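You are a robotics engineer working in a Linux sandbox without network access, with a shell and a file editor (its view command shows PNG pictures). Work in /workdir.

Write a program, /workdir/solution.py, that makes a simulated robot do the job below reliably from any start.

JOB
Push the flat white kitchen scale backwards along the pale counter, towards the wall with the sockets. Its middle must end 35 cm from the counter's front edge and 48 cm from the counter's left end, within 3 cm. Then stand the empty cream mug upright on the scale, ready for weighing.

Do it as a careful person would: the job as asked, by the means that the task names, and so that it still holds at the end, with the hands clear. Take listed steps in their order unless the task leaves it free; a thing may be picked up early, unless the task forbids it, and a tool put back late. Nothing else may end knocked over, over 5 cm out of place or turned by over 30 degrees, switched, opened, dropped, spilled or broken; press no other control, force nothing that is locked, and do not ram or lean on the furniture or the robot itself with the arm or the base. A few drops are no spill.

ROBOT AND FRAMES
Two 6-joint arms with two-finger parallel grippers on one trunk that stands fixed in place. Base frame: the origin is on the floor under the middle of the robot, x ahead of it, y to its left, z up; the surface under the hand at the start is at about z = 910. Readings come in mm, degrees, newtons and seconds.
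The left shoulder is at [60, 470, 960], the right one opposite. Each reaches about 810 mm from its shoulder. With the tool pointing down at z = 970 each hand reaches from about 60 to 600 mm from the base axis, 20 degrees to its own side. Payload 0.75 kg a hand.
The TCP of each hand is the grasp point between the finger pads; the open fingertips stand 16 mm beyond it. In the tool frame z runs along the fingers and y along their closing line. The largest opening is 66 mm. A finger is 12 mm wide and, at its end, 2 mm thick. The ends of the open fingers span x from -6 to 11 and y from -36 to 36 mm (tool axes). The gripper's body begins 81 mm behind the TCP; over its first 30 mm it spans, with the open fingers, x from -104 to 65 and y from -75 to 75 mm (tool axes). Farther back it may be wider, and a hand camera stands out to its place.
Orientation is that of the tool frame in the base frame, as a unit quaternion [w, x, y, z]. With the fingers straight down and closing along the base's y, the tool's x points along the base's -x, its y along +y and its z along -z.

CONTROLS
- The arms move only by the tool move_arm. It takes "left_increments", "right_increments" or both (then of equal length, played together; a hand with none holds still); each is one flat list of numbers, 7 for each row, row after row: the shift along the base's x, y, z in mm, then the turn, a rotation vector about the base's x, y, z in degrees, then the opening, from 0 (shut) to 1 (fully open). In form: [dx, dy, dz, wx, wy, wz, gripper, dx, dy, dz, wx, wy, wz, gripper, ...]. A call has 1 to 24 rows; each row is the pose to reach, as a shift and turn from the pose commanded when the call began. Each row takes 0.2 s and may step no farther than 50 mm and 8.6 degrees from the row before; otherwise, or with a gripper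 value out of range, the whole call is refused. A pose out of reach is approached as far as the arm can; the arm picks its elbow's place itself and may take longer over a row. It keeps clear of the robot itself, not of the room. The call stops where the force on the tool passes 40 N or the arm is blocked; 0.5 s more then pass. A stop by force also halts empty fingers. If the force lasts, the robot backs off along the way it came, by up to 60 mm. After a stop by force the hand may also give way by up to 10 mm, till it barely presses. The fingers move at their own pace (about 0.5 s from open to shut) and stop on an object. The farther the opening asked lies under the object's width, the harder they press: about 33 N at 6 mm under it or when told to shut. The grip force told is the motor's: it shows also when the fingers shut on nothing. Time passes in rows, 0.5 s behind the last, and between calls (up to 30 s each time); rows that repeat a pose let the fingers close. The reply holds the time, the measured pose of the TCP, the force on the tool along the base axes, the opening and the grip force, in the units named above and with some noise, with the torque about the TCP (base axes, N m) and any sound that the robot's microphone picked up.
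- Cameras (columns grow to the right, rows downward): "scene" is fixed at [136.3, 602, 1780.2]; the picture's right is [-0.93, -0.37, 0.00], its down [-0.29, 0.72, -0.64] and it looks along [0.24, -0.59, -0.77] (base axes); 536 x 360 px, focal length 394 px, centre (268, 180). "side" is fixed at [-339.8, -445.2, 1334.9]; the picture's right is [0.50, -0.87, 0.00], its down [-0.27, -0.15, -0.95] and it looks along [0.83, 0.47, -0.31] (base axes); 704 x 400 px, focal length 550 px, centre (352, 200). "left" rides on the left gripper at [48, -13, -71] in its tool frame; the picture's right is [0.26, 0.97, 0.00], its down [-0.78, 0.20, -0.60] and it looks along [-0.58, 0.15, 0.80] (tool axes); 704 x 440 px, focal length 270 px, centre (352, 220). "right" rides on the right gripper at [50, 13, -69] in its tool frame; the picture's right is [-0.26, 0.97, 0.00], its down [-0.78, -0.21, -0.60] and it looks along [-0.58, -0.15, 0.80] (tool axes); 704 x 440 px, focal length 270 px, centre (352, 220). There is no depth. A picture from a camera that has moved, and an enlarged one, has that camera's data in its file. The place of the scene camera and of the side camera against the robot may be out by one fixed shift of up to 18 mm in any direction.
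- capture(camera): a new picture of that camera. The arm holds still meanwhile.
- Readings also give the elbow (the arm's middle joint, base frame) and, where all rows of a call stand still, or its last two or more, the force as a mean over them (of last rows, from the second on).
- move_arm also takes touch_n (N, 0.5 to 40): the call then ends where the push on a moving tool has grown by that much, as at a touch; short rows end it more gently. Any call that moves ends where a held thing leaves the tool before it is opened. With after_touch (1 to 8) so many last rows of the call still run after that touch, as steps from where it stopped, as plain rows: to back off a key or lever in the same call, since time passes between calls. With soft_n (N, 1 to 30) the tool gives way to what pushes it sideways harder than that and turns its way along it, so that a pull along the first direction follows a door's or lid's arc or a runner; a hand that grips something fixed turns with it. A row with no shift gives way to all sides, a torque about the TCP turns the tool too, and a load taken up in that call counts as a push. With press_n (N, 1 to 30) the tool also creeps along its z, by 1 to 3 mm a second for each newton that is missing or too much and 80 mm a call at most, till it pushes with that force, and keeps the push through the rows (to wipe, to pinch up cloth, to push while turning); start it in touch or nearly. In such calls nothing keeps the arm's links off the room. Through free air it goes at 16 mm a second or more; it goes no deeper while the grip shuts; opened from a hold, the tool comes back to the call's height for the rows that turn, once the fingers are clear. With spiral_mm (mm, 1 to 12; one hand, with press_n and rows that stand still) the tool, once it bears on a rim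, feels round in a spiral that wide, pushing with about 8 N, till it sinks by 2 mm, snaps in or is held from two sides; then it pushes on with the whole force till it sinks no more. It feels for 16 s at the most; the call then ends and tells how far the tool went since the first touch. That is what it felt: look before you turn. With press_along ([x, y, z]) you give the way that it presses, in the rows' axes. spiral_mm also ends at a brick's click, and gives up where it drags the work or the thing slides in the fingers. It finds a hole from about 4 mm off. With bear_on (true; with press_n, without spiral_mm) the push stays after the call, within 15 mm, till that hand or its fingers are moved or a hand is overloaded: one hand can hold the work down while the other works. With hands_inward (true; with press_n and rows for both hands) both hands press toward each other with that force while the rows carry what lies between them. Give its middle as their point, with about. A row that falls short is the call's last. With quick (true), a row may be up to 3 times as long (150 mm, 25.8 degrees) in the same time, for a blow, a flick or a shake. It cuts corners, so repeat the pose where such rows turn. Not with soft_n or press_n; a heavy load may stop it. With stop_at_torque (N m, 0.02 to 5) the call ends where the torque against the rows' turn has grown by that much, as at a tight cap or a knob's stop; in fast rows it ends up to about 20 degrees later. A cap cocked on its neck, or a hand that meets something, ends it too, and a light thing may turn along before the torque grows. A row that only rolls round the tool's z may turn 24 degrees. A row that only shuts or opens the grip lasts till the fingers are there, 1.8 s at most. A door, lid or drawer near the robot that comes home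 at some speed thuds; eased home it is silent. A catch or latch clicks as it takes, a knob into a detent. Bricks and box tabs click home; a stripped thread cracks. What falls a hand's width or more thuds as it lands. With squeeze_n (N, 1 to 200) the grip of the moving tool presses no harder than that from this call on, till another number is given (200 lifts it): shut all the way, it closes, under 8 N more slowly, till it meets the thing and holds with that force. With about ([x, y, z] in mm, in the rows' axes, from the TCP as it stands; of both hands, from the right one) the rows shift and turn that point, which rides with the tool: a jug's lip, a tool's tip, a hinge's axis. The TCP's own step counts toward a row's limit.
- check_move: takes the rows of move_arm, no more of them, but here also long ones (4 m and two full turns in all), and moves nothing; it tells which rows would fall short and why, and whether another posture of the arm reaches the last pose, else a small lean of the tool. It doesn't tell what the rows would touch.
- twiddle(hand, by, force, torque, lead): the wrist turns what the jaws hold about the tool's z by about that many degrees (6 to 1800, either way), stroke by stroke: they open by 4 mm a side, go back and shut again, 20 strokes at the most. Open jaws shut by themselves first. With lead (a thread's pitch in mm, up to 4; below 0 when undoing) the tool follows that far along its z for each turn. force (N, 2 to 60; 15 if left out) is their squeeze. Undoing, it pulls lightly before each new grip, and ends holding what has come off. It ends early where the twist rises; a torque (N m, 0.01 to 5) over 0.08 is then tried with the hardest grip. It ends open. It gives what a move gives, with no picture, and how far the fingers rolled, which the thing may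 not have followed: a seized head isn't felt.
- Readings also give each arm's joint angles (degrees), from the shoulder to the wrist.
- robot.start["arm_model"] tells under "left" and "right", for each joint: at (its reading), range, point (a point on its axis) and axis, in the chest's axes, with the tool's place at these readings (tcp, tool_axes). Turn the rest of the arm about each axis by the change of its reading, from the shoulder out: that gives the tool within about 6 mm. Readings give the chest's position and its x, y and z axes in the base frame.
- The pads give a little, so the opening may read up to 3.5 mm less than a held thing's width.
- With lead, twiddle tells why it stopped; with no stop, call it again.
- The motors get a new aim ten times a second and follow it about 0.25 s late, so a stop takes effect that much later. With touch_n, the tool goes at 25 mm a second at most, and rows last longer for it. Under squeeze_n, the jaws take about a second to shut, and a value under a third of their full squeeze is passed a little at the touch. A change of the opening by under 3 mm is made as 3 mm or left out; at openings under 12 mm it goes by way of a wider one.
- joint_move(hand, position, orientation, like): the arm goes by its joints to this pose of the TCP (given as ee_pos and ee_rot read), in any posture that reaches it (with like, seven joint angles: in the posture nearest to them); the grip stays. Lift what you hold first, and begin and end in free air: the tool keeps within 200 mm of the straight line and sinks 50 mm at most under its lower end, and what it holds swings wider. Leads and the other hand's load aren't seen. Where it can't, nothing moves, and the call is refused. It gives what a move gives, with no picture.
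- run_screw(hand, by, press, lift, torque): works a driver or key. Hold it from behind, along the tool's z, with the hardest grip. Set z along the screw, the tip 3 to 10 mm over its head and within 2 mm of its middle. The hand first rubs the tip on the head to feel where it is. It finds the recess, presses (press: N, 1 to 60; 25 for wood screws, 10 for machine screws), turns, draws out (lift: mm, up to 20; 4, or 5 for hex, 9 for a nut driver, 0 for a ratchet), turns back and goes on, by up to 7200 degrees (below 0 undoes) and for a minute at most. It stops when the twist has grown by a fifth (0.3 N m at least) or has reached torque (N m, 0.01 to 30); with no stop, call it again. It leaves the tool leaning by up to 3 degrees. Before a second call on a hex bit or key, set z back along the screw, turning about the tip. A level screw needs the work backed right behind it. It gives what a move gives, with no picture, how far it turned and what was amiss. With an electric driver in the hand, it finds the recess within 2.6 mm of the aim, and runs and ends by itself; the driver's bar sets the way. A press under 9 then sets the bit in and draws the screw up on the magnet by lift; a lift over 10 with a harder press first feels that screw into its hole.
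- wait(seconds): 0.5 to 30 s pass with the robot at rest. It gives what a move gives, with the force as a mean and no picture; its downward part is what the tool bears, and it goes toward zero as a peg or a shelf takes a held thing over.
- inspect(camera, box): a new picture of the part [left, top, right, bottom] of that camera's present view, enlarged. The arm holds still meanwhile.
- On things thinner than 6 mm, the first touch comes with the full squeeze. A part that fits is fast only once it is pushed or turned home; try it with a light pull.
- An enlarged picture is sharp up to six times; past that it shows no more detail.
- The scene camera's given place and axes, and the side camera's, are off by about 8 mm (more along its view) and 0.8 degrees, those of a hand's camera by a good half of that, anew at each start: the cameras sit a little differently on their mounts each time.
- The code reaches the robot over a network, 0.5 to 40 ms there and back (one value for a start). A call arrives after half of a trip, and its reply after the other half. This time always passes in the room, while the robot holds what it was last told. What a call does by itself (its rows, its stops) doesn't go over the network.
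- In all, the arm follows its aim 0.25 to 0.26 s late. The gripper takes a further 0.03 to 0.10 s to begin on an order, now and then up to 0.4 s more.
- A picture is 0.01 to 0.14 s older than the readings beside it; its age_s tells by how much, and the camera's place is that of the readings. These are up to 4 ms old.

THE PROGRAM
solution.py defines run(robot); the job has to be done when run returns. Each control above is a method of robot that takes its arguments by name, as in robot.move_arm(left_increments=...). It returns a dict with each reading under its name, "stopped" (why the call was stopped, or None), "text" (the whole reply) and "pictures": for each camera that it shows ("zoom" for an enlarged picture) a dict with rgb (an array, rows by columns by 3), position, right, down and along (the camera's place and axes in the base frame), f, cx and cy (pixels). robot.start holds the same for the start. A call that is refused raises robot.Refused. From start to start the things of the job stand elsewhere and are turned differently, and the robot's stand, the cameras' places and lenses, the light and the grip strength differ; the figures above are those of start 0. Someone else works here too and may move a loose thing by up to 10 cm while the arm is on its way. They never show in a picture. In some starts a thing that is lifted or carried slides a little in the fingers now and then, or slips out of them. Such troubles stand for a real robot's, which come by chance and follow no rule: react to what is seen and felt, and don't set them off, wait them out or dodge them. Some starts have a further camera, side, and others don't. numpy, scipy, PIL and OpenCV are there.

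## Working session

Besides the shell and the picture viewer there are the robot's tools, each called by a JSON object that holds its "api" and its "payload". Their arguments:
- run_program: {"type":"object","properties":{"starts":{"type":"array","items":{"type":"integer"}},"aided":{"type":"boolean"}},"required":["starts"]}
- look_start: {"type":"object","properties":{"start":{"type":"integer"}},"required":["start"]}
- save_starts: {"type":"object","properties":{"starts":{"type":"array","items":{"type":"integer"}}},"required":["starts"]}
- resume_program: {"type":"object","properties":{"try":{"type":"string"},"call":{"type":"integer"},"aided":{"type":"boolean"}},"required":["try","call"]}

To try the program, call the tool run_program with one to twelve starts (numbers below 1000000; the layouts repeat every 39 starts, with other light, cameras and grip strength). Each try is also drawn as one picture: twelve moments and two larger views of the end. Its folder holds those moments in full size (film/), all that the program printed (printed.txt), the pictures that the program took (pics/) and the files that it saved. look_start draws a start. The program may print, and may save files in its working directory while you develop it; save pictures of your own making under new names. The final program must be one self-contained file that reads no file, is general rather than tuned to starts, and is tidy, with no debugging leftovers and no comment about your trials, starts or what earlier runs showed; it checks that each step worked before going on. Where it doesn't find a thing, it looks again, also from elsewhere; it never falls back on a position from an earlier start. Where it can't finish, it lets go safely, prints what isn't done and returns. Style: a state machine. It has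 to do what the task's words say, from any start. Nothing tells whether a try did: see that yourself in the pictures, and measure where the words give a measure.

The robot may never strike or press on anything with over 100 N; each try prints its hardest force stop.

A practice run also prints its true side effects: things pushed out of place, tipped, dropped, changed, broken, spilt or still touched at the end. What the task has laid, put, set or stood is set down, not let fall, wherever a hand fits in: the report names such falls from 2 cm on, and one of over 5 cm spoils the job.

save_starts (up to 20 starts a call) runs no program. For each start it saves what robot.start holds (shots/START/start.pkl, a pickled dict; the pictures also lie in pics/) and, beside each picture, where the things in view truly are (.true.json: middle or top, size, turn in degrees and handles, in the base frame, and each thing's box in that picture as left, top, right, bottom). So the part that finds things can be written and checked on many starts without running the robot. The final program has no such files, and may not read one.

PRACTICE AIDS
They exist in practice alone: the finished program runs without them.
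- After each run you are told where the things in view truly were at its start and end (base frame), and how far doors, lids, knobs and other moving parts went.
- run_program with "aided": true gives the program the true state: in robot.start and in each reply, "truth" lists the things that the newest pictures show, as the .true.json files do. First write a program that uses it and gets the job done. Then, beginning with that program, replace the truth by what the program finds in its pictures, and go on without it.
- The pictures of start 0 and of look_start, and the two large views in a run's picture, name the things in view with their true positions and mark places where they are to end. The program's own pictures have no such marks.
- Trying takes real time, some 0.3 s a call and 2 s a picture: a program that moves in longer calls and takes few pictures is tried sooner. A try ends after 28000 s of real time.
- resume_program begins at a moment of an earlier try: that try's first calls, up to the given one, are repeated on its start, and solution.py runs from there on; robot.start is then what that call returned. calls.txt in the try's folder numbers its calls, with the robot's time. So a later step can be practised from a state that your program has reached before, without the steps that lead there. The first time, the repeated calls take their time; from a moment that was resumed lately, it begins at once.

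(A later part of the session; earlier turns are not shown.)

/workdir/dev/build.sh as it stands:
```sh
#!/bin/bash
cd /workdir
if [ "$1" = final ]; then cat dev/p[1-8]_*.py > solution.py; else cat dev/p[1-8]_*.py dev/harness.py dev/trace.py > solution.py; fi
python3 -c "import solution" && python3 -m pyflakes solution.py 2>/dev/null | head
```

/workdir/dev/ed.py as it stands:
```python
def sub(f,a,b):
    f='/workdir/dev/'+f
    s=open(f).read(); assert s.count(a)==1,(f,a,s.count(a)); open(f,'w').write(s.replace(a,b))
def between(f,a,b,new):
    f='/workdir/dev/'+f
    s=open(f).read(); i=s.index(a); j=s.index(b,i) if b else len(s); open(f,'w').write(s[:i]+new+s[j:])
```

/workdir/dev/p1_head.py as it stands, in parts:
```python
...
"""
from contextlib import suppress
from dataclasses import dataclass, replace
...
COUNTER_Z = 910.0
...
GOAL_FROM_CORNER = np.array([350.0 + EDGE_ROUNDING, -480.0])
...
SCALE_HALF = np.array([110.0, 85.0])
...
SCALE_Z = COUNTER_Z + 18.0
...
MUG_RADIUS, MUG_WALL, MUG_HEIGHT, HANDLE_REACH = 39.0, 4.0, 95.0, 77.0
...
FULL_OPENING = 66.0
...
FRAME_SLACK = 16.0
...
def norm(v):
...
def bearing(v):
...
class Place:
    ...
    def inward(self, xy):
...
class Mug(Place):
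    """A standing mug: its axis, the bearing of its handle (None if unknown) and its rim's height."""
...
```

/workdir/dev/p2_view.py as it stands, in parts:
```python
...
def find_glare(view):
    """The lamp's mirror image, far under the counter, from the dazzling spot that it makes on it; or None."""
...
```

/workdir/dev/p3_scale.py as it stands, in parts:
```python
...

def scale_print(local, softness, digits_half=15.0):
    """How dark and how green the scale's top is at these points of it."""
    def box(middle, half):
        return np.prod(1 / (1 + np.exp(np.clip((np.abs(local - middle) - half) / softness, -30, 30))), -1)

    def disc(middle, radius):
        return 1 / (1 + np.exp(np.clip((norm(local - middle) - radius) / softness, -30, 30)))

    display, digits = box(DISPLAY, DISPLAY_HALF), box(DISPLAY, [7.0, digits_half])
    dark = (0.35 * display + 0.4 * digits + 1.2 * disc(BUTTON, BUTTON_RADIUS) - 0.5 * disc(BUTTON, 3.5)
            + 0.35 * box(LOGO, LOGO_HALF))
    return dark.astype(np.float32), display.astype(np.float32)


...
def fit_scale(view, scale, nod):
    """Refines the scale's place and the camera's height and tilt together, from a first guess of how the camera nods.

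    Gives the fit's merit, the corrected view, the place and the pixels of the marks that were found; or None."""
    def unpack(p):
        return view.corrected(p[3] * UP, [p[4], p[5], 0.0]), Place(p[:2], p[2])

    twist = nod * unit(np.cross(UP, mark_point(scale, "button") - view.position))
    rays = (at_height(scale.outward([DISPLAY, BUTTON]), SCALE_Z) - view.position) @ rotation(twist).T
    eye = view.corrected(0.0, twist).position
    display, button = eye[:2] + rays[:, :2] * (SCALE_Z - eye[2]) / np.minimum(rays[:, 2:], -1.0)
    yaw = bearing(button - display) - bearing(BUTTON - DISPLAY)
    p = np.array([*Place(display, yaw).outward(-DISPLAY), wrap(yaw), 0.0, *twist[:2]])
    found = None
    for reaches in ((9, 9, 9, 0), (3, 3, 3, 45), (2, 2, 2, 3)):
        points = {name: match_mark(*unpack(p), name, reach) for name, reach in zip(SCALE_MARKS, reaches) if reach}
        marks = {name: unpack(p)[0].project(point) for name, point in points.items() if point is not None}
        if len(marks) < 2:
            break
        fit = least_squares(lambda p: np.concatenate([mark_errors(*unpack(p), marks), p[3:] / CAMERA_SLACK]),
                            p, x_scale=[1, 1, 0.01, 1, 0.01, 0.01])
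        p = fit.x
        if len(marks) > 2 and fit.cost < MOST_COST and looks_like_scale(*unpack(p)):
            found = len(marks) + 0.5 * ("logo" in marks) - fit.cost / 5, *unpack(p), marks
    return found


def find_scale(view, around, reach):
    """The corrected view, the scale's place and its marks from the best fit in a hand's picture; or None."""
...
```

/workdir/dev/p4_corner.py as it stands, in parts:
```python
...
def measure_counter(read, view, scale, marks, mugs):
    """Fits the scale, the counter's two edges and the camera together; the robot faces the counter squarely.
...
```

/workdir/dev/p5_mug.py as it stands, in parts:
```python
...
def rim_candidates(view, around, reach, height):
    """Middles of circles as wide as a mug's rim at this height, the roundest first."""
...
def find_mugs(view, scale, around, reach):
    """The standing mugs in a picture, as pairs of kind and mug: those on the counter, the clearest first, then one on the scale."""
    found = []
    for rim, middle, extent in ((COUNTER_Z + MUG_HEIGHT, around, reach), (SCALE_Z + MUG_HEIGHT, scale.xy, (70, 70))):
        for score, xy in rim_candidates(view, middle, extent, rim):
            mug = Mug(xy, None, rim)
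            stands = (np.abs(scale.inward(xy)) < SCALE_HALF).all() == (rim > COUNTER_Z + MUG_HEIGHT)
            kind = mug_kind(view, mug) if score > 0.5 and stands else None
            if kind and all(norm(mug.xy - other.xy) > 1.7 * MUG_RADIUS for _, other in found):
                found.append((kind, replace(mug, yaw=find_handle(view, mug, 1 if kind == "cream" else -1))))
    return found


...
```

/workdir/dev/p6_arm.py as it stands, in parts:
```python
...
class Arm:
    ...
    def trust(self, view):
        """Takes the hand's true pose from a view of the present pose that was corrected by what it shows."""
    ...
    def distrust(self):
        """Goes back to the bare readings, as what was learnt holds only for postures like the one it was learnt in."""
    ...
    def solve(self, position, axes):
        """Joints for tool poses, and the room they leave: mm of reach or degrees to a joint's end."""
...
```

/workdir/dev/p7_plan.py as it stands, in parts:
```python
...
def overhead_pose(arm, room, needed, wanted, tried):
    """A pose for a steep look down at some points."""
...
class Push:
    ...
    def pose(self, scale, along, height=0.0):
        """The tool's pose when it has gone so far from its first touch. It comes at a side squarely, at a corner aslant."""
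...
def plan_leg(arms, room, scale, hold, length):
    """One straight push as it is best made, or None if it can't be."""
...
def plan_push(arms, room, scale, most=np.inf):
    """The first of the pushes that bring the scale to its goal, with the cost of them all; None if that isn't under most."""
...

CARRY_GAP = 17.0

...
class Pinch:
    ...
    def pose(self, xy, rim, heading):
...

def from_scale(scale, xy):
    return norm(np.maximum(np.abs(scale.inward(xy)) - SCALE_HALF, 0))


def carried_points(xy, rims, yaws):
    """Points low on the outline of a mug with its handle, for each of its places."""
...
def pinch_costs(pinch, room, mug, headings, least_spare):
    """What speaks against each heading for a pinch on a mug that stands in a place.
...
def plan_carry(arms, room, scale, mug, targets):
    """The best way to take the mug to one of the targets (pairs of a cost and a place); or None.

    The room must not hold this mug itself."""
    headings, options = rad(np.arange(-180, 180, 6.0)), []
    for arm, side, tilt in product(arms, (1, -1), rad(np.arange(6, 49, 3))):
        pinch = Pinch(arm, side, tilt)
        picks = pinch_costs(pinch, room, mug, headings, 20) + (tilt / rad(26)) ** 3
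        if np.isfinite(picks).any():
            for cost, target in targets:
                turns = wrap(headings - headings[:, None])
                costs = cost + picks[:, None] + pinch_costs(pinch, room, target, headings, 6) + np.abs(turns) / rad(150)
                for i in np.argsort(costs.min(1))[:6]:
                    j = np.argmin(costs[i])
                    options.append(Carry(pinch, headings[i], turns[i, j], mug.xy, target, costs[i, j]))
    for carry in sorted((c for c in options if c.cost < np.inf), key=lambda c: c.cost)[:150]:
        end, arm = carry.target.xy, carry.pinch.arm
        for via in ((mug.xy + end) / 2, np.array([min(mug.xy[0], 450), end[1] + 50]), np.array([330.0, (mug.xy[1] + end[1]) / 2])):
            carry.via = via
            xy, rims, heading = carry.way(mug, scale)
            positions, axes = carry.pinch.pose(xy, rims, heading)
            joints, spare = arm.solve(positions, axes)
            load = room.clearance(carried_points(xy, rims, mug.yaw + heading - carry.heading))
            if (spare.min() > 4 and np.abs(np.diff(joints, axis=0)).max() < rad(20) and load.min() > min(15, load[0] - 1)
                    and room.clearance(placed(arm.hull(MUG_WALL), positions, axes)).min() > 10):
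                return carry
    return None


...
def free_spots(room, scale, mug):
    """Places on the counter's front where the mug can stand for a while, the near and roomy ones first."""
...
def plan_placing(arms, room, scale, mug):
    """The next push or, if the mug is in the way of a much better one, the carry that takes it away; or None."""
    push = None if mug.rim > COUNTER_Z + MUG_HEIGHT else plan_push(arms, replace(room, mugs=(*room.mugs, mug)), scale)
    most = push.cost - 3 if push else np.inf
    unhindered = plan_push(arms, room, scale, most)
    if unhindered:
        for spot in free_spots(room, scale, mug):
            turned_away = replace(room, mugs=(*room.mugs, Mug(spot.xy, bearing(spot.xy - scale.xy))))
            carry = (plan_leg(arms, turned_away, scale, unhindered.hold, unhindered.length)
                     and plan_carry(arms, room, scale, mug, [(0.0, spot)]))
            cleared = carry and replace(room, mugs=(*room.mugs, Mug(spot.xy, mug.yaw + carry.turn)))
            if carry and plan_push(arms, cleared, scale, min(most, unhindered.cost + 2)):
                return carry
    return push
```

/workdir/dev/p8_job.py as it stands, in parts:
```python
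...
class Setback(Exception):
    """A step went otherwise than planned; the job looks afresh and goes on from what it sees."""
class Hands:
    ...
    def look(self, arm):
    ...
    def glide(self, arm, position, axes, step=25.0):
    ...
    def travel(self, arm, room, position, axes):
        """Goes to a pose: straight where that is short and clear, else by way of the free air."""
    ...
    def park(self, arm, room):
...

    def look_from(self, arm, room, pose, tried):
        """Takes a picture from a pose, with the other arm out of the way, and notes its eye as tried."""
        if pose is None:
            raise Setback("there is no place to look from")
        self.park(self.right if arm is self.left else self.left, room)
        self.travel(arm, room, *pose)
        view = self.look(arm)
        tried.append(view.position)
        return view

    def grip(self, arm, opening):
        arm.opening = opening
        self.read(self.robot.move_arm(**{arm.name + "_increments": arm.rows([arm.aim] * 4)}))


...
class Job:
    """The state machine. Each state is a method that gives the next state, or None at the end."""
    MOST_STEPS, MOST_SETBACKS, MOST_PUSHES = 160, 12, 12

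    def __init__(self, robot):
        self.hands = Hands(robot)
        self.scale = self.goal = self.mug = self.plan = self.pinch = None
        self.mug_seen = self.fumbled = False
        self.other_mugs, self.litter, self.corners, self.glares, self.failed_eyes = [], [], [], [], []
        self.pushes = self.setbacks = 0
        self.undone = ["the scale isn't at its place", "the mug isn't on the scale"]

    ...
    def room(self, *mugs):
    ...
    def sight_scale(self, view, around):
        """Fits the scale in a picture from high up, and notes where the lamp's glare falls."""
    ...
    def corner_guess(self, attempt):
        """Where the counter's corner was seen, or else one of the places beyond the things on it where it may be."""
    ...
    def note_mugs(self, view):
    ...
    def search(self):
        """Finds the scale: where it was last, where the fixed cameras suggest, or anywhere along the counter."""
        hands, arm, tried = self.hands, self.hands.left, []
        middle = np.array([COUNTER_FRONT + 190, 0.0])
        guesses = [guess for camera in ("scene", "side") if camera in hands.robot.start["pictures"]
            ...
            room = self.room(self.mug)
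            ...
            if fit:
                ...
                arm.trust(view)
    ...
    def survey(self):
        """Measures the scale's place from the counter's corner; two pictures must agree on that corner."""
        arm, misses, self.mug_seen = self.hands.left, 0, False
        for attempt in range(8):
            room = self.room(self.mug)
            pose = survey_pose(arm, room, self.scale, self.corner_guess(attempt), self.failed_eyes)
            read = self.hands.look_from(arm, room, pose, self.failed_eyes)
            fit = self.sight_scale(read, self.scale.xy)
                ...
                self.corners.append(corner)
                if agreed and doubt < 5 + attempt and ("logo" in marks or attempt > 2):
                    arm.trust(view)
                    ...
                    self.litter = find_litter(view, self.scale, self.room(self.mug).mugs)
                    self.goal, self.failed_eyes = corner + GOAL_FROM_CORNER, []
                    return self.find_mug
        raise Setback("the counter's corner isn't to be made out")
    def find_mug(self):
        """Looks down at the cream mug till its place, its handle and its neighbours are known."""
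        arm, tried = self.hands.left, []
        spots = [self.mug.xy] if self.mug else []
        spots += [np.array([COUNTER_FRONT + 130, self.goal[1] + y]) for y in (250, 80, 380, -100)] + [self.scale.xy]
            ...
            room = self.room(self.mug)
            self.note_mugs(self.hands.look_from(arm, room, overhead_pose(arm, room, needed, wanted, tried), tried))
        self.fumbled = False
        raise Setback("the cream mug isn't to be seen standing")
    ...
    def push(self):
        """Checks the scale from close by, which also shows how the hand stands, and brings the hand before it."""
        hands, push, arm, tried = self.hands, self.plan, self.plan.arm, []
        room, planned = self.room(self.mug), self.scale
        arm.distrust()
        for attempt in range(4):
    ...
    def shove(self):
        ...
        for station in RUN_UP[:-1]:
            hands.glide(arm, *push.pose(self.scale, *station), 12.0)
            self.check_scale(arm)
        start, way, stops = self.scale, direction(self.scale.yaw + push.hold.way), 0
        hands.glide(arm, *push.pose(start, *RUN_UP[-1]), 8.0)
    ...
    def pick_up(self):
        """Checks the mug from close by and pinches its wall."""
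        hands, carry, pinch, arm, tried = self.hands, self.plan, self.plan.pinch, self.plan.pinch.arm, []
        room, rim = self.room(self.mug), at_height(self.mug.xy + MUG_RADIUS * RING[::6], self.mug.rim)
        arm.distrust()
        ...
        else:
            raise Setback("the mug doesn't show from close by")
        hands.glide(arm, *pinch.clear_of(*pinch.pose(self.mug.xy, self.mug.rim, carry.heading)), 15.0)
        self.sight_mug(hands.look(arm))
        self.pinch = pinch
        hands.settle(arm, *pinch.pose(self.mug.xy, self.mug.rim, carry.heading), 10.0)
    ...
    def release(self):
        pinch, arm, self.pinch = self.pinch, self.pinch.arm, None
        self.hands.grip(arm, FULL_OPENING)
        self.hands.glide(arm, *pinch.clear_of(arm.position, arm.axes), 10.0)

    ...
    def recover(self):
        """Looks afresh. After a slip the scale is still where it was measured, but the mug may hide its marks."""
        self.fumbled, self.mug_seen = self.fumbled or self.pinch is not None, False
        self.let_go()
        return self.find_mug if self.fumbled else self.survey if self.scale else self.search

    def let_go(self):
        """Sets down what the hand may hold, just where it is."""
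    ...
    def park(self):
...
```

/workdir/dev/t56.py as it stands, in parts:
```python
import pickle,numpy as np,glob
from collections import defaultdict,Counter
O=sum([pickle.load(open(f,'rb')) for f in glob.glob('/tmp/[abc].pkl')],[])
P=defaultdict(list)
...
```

```bash
cd /workdir && cat > /tmp/e11.py <<'E'
import sys; sys.path.insert(0,'dev')
from ed import *
sub('p3_scale.py','fit.cost < MOST_COST','fit.cost < 9')
f='p8_job.py'
sub(f,'''        self.other_mugs, self.litter, self.corners, self.glares, self.failed_eyes = [], [], [], [], []
''','''        self.other_mugs, self.litter, self.corners, self.glares = [], [], [], []
        self.tried = defaultdict(list)
''')
sub('p1_head.py','from contextlib import suppress','from collections import defaultdict\nfrom contextlib import suppress')
sub(f,'''    """The state machine. Each state is a method that gives the next state, or None at the end."""''',
'''    """The state machine. Each state is a method that gives the next state, or None at the end.

    tried holds the eyes that each state has looked from since something was last moved: a second look is from elsewhere."""''')
sub(f,'''        hands, arm, tried = self.hands, self.hands.left, []
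        middle''','''        hands, arm, tried = self.hands, self.hands.left, self.tried["search"]
        middle''')
sub(f,'''        arm, misses, self.mug_seen = self.hands.left, 0, False
''','''        arm, tried, misses, self.mug_seen = self.hands.left, self.tried["survey"], 0, False
''')
sub(f,'''self.corner_guess(attempt), self.failed_eyes)
            read = self.hands.look_from(arm, room, pose, self.failed_eyes)''','''self.corner_guess(attempt), tried)
            read = self.hands.look_from(arm, room, pose, tried)''')
sub(f,'''doubt < 5 + attempt''','''doubt < 6 + attempt''')
sub(f,'''                    self.goal, self.failed_eyes = corner + GOAL_FROM_CORNER, []
''','''                    self.goal = corner + GOAL_FROM_CORNER
''')
sub(f,'''        arm, tried = self.hands.left, []
        spots''','''        arm, tried = self.hands.left, self.tried["find_mug"]
        spots''')
sub(f,'''self.plan, self.plan.arm, []
''','''self.plan, self.plan.arm, self.tried["push"]
''')
sub(f,'''self.plan.pinch, self.plan.pinch.arm, []
''','''self.plan.pinch, self.plan.pinch.arm, self.tried["pick_up"]
''')
sub(f,'''            hands.glide(arm, *push.pose(self.scale, *station), 12.0)
        return self.survey''','''            hands.glide(arm, *push.pose(self.scale, *station), 12.0)
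        self.tried.clear()
        return self.survey''')
sub(f,'''        self.hands.grip(arm, FULL_OPENING)
''','''        self.tried.clear()
        self.hands.grip(arm, FULL_OPENING)
''')
# every look from a new pose starts from the bare readings
sub(f,'''        self.travel(arm, room, *pose)
        view = self.look(arm)''','''        self.travel(arm, room, *pose)
        view = self.look(arm)''')
sub('p5_mug.py','''    for rim, middle, extent in ((COUNTER_Z + MUG_HEIGHT, around, reach), (SCALE_Z + MUG_HEIGHT, scale.xy, (70, 70))):
        for score, xy in rim_candidates(view, middle, extent, rim):
            mug = Mug(xy, None, rim)
            stands = (np.abs(scale.inward(xy)) < SCALE_HALF).all() == (rim > COUNTER_Z + MUG_HEIGHT)
''','''    for base, middle, extent in ((COUNTER_Z, around, reach), (SCALE_Z, scale.xy, (110, 110))):
        for score, xy in rim_candidates(view, middle, extent, base + MUG_HEIGHT):
            mug = Mug(xy, None, base + MUG_HEIGHT)
            stands = from_scale(scale, xy) > 0 if base == COUNTER_Z else from_scale(scale, xy) < 1.5 * FRAME_SLACK
''')
sub('p7_plan.py','''def from_scale(scale, xy):
    return norm(np.maximum(np.abs(scale.inward(xy)) - SCALE_HALF, 0))


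''','')
sub('p3_scale.py','''def scale_print(''','''def from_scale(scale, xy):
    return norm(np.maximum(np.abs(scale.inward(xy)) - SCALE_HALF, 0))


def scale_print(''')
E
python3 /tmp/e11.py && sed -n '/def sight_scale/,/def corner_guess/p;/def search/,/def find_mug/p' dev/p8_job.py
```

```text
    def sight_scale(self, view, around):
        """Fits the scale in a picture from high up, and notes where the lamp's glare falls."""
        glare = find_glare(view)
        if glare is not None:
            self.glares.append(glare)
        fit = find_scale(view, around, (260, 280))
        if fit is None:
            self.hands.left.distrust()
        return fit

    def corner_guess(self, attempt):
    def search(self):
        """Finds the scale: where it was last, where the fixed cameras suggest, or anywhere along the counter."""
        hands, arm, tried = self.hands, self.hands.left, self.tried["search"]
        middle = np.array([COUNTER_FRONT + 190, 0.0])
        guesses = [guess for camera in ("scene", "side") if camera in hands.robot.start["pictures"]
                   for guess in scale_candidates(View.of(hands.capture(camera)), middle, (230, 450)) if guess[0] > 0.8]
        places = [self.scale, *(place for _, place in sorted(guesses, key=lambda guess: -guess[0])[:1])]
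        for spot in [place.xy for place in places if place] + [middle + [0, y] for y in (-150, 50, -270, 200, -50)]:
            needed, wanted = (at_height(spot + radius * RING[::6], SCALE_Z) for radius in (115, 210))
            room = self.room(self.mug)
            pose = overhead_pose(arm, room, needed, wanted, tried)
            fit = pose and self.sight_scale(hands.look_from(arm, room, pose, tried), spot)
            if fit:
                view, self.scale, _ = fit
                arm.trust(view)
                self.note_mugs(view)
                return self.survey
        raise Setback("the scale isn't to be seen")

    def survey(self):
        """Measures the scale's place from the counter's corner; two pictures must agree on that corner."""
        arm, tried, misses, self.mug_seen = self.hands.left, self.tried["survey"], 0, False
        for attempt in range(8):
            room = self.room(self.mug)
            pose = survey_pose(arm, room, self.scale, self.corner_guess(attempt), tried)
            read = self.hands.look_from(arm, room, pose, tried)
            fit = self.sight_scale(read, self.scale.xy)
            if fit is None:
                misses += 1
                if misses == 3:
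                    return self.search
                continue
            view, self.scale, marks = fit
            self.note_mugs(view)
            measured = measure_counter(read, view, self.scale, marks, self.room(self.mug).mugs)
            if measured:
                view, self.scale, corner, doubt = measured
                agreed = any(norm(corner - earlier) < 25 for earlier in self.corners)
                self.corners.append(corner)
                if agreed and doubt < 6 + attempt and ("logo" in marks or attempt > 2):
                    arm.trust(view)
                    self.note_mugs(view)
                    self.litter = find_litter(view, self.scale, self.room(self.mug).mugs)
                    self.goal = corner + GOAL_FROM_CORNER
                    return self.find_mug
        raise Setback("the counter's corner isn't to be made out")

    def find_mug(self):
```

```bash
cd /workdir && cat > /tmp/e12.py <<'E'
import sys; sys.path.insert(0,'dev')
from ed import *
f='p8_job.py'
between(f,'''    def look_from(self''','''    def grip(self''','''    def look_from(self, arm, room, pose, tried, as_read=True):
        """Takes a picture from a pose, with the other arm out of the way, and notes its eye as tried."""
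        if pose is None:
            raise Setback("there is no place to look from")
        self.park(self.right if arm is self.left else self.left, room)
        self.travel(arm, room, *pose)
        if as_read:
            arm.distrust()
        view = self.look(arm)
        tried.append(view.position)
        return view

''')
between(f,'''    def sight_scale(self''','''    def corner_guess''','''    def sight_scale(self, view, around):
        """Fits the scale in a picture from high up, and notes the mugs and where the lamp's glare falls."""
        glare = find_glare(view)
        if glare is not None:
            self.glares.append(glare)
        fit = find_scale(view, around, (260, 280))
        if fit:
            self.scale = fit[1]
            self.hands.left.trust(fit[0])
            self.note_mugs(fit[0])
        return fit

''')
sub(f,'''            fit = pose and self.sight_scale(hands.look_from(arm, room, pose, tried), spot)
            if fit:
                view, self.scale, _ = fit
                arm.trust(view)
                self.note_mugs(view)
                return self.survey
''','''            if pose and self.sight_scale(hands.look_from(arm, room, pose, tried), spot):
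                return self.survey
''')
sub(f,'''            view, self.scale, marks = fit
            self.note_mugs(view)
            measured = measure_counter(read, view, self.scale, marks, self.room(self.mug).mugs)
''','''            measured = measure_counter(read, *fit, self.room(self.mug).mugs)
''')
sub(f,'''("logo" in marks or attempt > 2)''','''("logo" in fit[2] or attempt > 2)''')
sub(f,'''            self.note_mugs(self.hands.look_from(arm, room, overhead_pose(arm, room, needed, wanted, tried), tried))
''','''            pose = overhead_pose(arm, room, needed, wanted, tried)
            if pose:
                self.note_mugs(self.hands.look_from(arm, room, pose, tried, as_read=False))
''')
sub(f,'''            raise Setback("the mug doesn't show from close by")
''','''            raise Setback("the mug doesn't show from close by")
        if arm.solve(*pinch.pose(self.mug.xy, self.mug.rim + CARRY_GAP, carry.heading))[1] < LEAST_SPARE - 6:
            return self.choose
''')
sub(f,'''        self.fumbled, self.mug_seen = self.fumbled or self.pinch is not None, False
        self.let_go()
''','''        self.fumbled, self.mug_seen = self.fumbled or self.pinch is not None, False
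        self.let_go()
''')
f='p7_plan.py'
sub(f,'CARRY_GAP = 17.0','CARRY_GAP, LEAST_SPARE = 17.0, 22.0')
sub(f,'pinch_costs(pinch, room, mug, headings, 20)','pinch_costs(pinch, room, mug, headings, LEAST_SPARE)')
between(f,'''    unhindered = plan_push(arms, room, scale, most)''',None,'''    unhindered, best = plan_push(arms, room, scale, most), None
    for spot in free_spots(room, scale, mug) if unhindered else ():
        turned_away = replace(room, mugs=(*room.mugs, Mug(spot.xy, bearing(spot.xy - scale.xy))))
        carry = (plan_leg(arms, turned_away, scale, unhindered.hold, unhindered.length)
                 and plan_carry(arms, room, scale, mug, [(0.0, spot)]))
        if carry and (not best or carry.cost < best.cost - 1):
            cleared = replace(room, mugs=(*room.mugs, Mug(spot.xy, mug.yaw + carry.turn)))
            if plan_push(arms, cleared, scale, min(most, unhindered.cost + 2)):
                best = carry
        if best and best.cost < 3.5:
            break
    return best or push
''')
E
python3 /tmp/e12.py && dev/build.sh && export OMP_NUM_THREADS=1 && sed -n 1,50p dev/t43.py
```

```text
exec(open('dev/t8.py').read().split("if __name__")[0])
def true_clear(P,G):
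    "distance of points from the true furnishing"
    x,y,z=P[...,0],P[...,1]-G[1],P[...,2]
    def cyl(cx,cy,r,z0,z1): return np.hypot(np.maximum(np.hypot(x-cx,y-cy)-r,0),np.maximum(np.maximum(z-z1,z0-z),0))
    def box(lo,hi): return norm(np.maximum(np.maximum(np.array(lo)-np.stack([x,y,z],-1),np.stack([x,y,z],-1)-hi),0))
    return dict(pot=np.minimum.reduce([cyl(683,-330,118,910,1130),box([540,-355,940],[570,-305,985]),box([643,-480,1060],[723,-180,1095])]).min(),
       kettle=np.minimum.reduce([cyl(670,318,90,910,1130),box([561,251,940],[600,285,956]),box([655,177,950],[685,260,1120])]).min(),
       spoon=box([358,-390,910],[382,-252,922]).min())
def spoon(G): return grid(np.arange(357,384,3.),G[1]+np.arange(-300,-250,3.)).reshape(-1,2)
def free_scale(S,G,mugs):
    P=at_height(S.outward(np.concatenate([scale_outline(96),np.linspace([-110,-85],[110,-85],20),np.linspace([-110,85],[110,85],20)])),915)
    return S.xy[0]>345 and S.xy[0]<650 and min(true_clear(P,G).values())>3 and Room(G,mugs).mug_clearance(P)>3
def free_mug(M,S,G,B):
    P=carried_points(M.xy[None],np.array([M.rim]),np.array([M.yaw]))[0]
    return M.xy[0]>295 and from_scale(S,M.xy)>42 and from_scale(S,P[:,:2]).min()>2 and B.distance(P).min()>3 and min(true_clear(P,G).values())>3
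def episode(arms,S,G,M,B,rnd,load=False,slip=False):
    out='';pushes=0; bad=''; t=time.time()
    for it in range(12):
        miss=norm(G-S.xy)
        if miss<=11+1.5*pushes or pushes>=9: break
        p=plan_placing(arms,Room(G,(B,),None,spoon(G)),S,M)
        if p is None: out+=' NONE'; break
        if isinstance(p,Carry): M=Mug(p.target.xy,M.yaw+p.turn); out+=' clear'; continue
        c=true_clear(placed(p.arm.hull(),*p.poses(S)),G)
        for k,v in c.items():
            if v<6: bad+=f' {k}{v:.0f}'
        h=np.degrees(p.hold.yaw); out+=f' {p.arm.name[0]}{h:.0f}t{np.degrees(p.tilt):.0f}L{p.length:.0f}'
        veer=rad(rnd.normal(-3.3,2.5)) if p.arm.name=='right' and 10<h<80 else rad(rnd.normal(0,1.5))
        flat=abs(h)<1 or abs(h)>80
        S=Place(S.xy+(p.length+rnd.normal(-1,4))*direction(S.yaw+p.hold.way+(rad(rnd.normal(1,2)) if flat else veer))+[0,3*flat],S.yaw+(rad(1) if flat else veer*p.length/82)); pushes+=1
    miss=norm(G-S.xy)
    if miss>22: bad+=f' MISS{G-S.xy}'
    if load:
        for it in range(4):
            c=plan_loading(arms,Room(G,(B,)),S,M)
            if not c: bad+=f' NOCARRY{M.xy-[0,G[1]]}{np.degrees(M.yaw):.0f}'; break
            out+=f' {c.pinch.arm.name[0].upper()}{np.degrees(c.pinch.tilt):.0f}'
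            xy,rims,hd=c.way(M,S); cc=true_clear(placed(c.pinch.arm.hull(),*c.pinch.pose(xy,rims,hd)),G)
            for k,v in cc.items():
                if v<6: bad+=f' m{k}{v:.0f}'
            if slip:
                k=rnd.integers(len(xy)//3,len(xy)); at=xy[k]+rnd.normal(0,12,2); on=(np.abs(S.inward(at))<SCALE_HALF-3).all()
                while not on and from_scale(S,at)<40: at=at+3*unit(at-S.xy)
                M=Mug(at,M.yaw+hd[k]-hd[0]+rnd.normal(0,.3),(SCALE_Z if on else COUNTER_Z)+MUG_HEIGHT); slip=False; out+=' slip'
                if on_scale(M,S): break
                continue
            if c.target.rim>1010: break
            M=Mug(c.target.xy,M.yaw+c.turn)
        else: bad+=' LOOP'
```

```bash
cd /workdir && python3 - <<'E'
import sys; sys.path.insert(0,'dev')
from ed import *
sub('p8_job.py','''        room, planned = self.room(self.mug), self.scale
''','''        room, planned, self.fumbled = self.room(self.mug), self.scale, False
''')
E
dev/build.sh; sed -n '50,80p' dev/t43.py | cut -c1-200; export OMP_NUM_THREADS=1; (timeout 500 python3 dev/t43.py mug 24 5 > /tmp/mc1.txt 2>&1 & timeout 500 python3 dev/t43.py scale 24 6 > /tmp/mc2.txt 2>&1; wait); tail -5 /tmp/mc1.txt /tmp/mc2.txt | cut -c1-200
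```

```text
        else: bad+=' LOOP'
    return out+f' ={miss:.0f} {time.time()-t:.0f}s',bad
if __name__=='__main__':
    mode,N,seed=sys.argv[1],int(sys.argv[2]),int(sys.argv[3]); rnd=np.random.default_rng(seed); nb=n=0
    for s in range(20):
        arms,S0,G,M0,B=load(s)
        for i in range(N):
            S,M=S0,M0
            for _ in range(100):
                d=rnd.uniform(55,100)*direction(rnd.uniform(0,7))
                if mode=='scale':
                    S=Place(S0.xy+d,rad(rnd.normal(0,4)))
                    if free_scale(S,G,(M,B)): break
                elif mode=='mug':
                    M=Mug(M0.xy+d,M0.yaw+rnd.normal(0,.2))
                    if free_mug(M,S,G,B): break
                else: break
            out,bad=episode(arms,S,G,M,B,rnd,mode!='scale',mode=='slip'); n+=1; nb+=bool(bad)
            print('BAD' if bad else 'ok ',s,f'G{G[1]:.0f} S{(S.xy-[0,G[1]]).round()}{np.degrees(S.yaw):.0f}',out,bad,flush=True)
    print('TOTAL',nb,n)tail: option used in invalid context -- 5
```

```bash
cd /workdir && for f in /tmp/mc1.txt /tmp/mc2.txt; do wc -l < $f; grep -c BAD $f; grep BAD $f | head -8 | cut -c1-170; grep -v -E "^(ok|BAD)" $f | head -5; done
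```

```text
51
0
59
0
```

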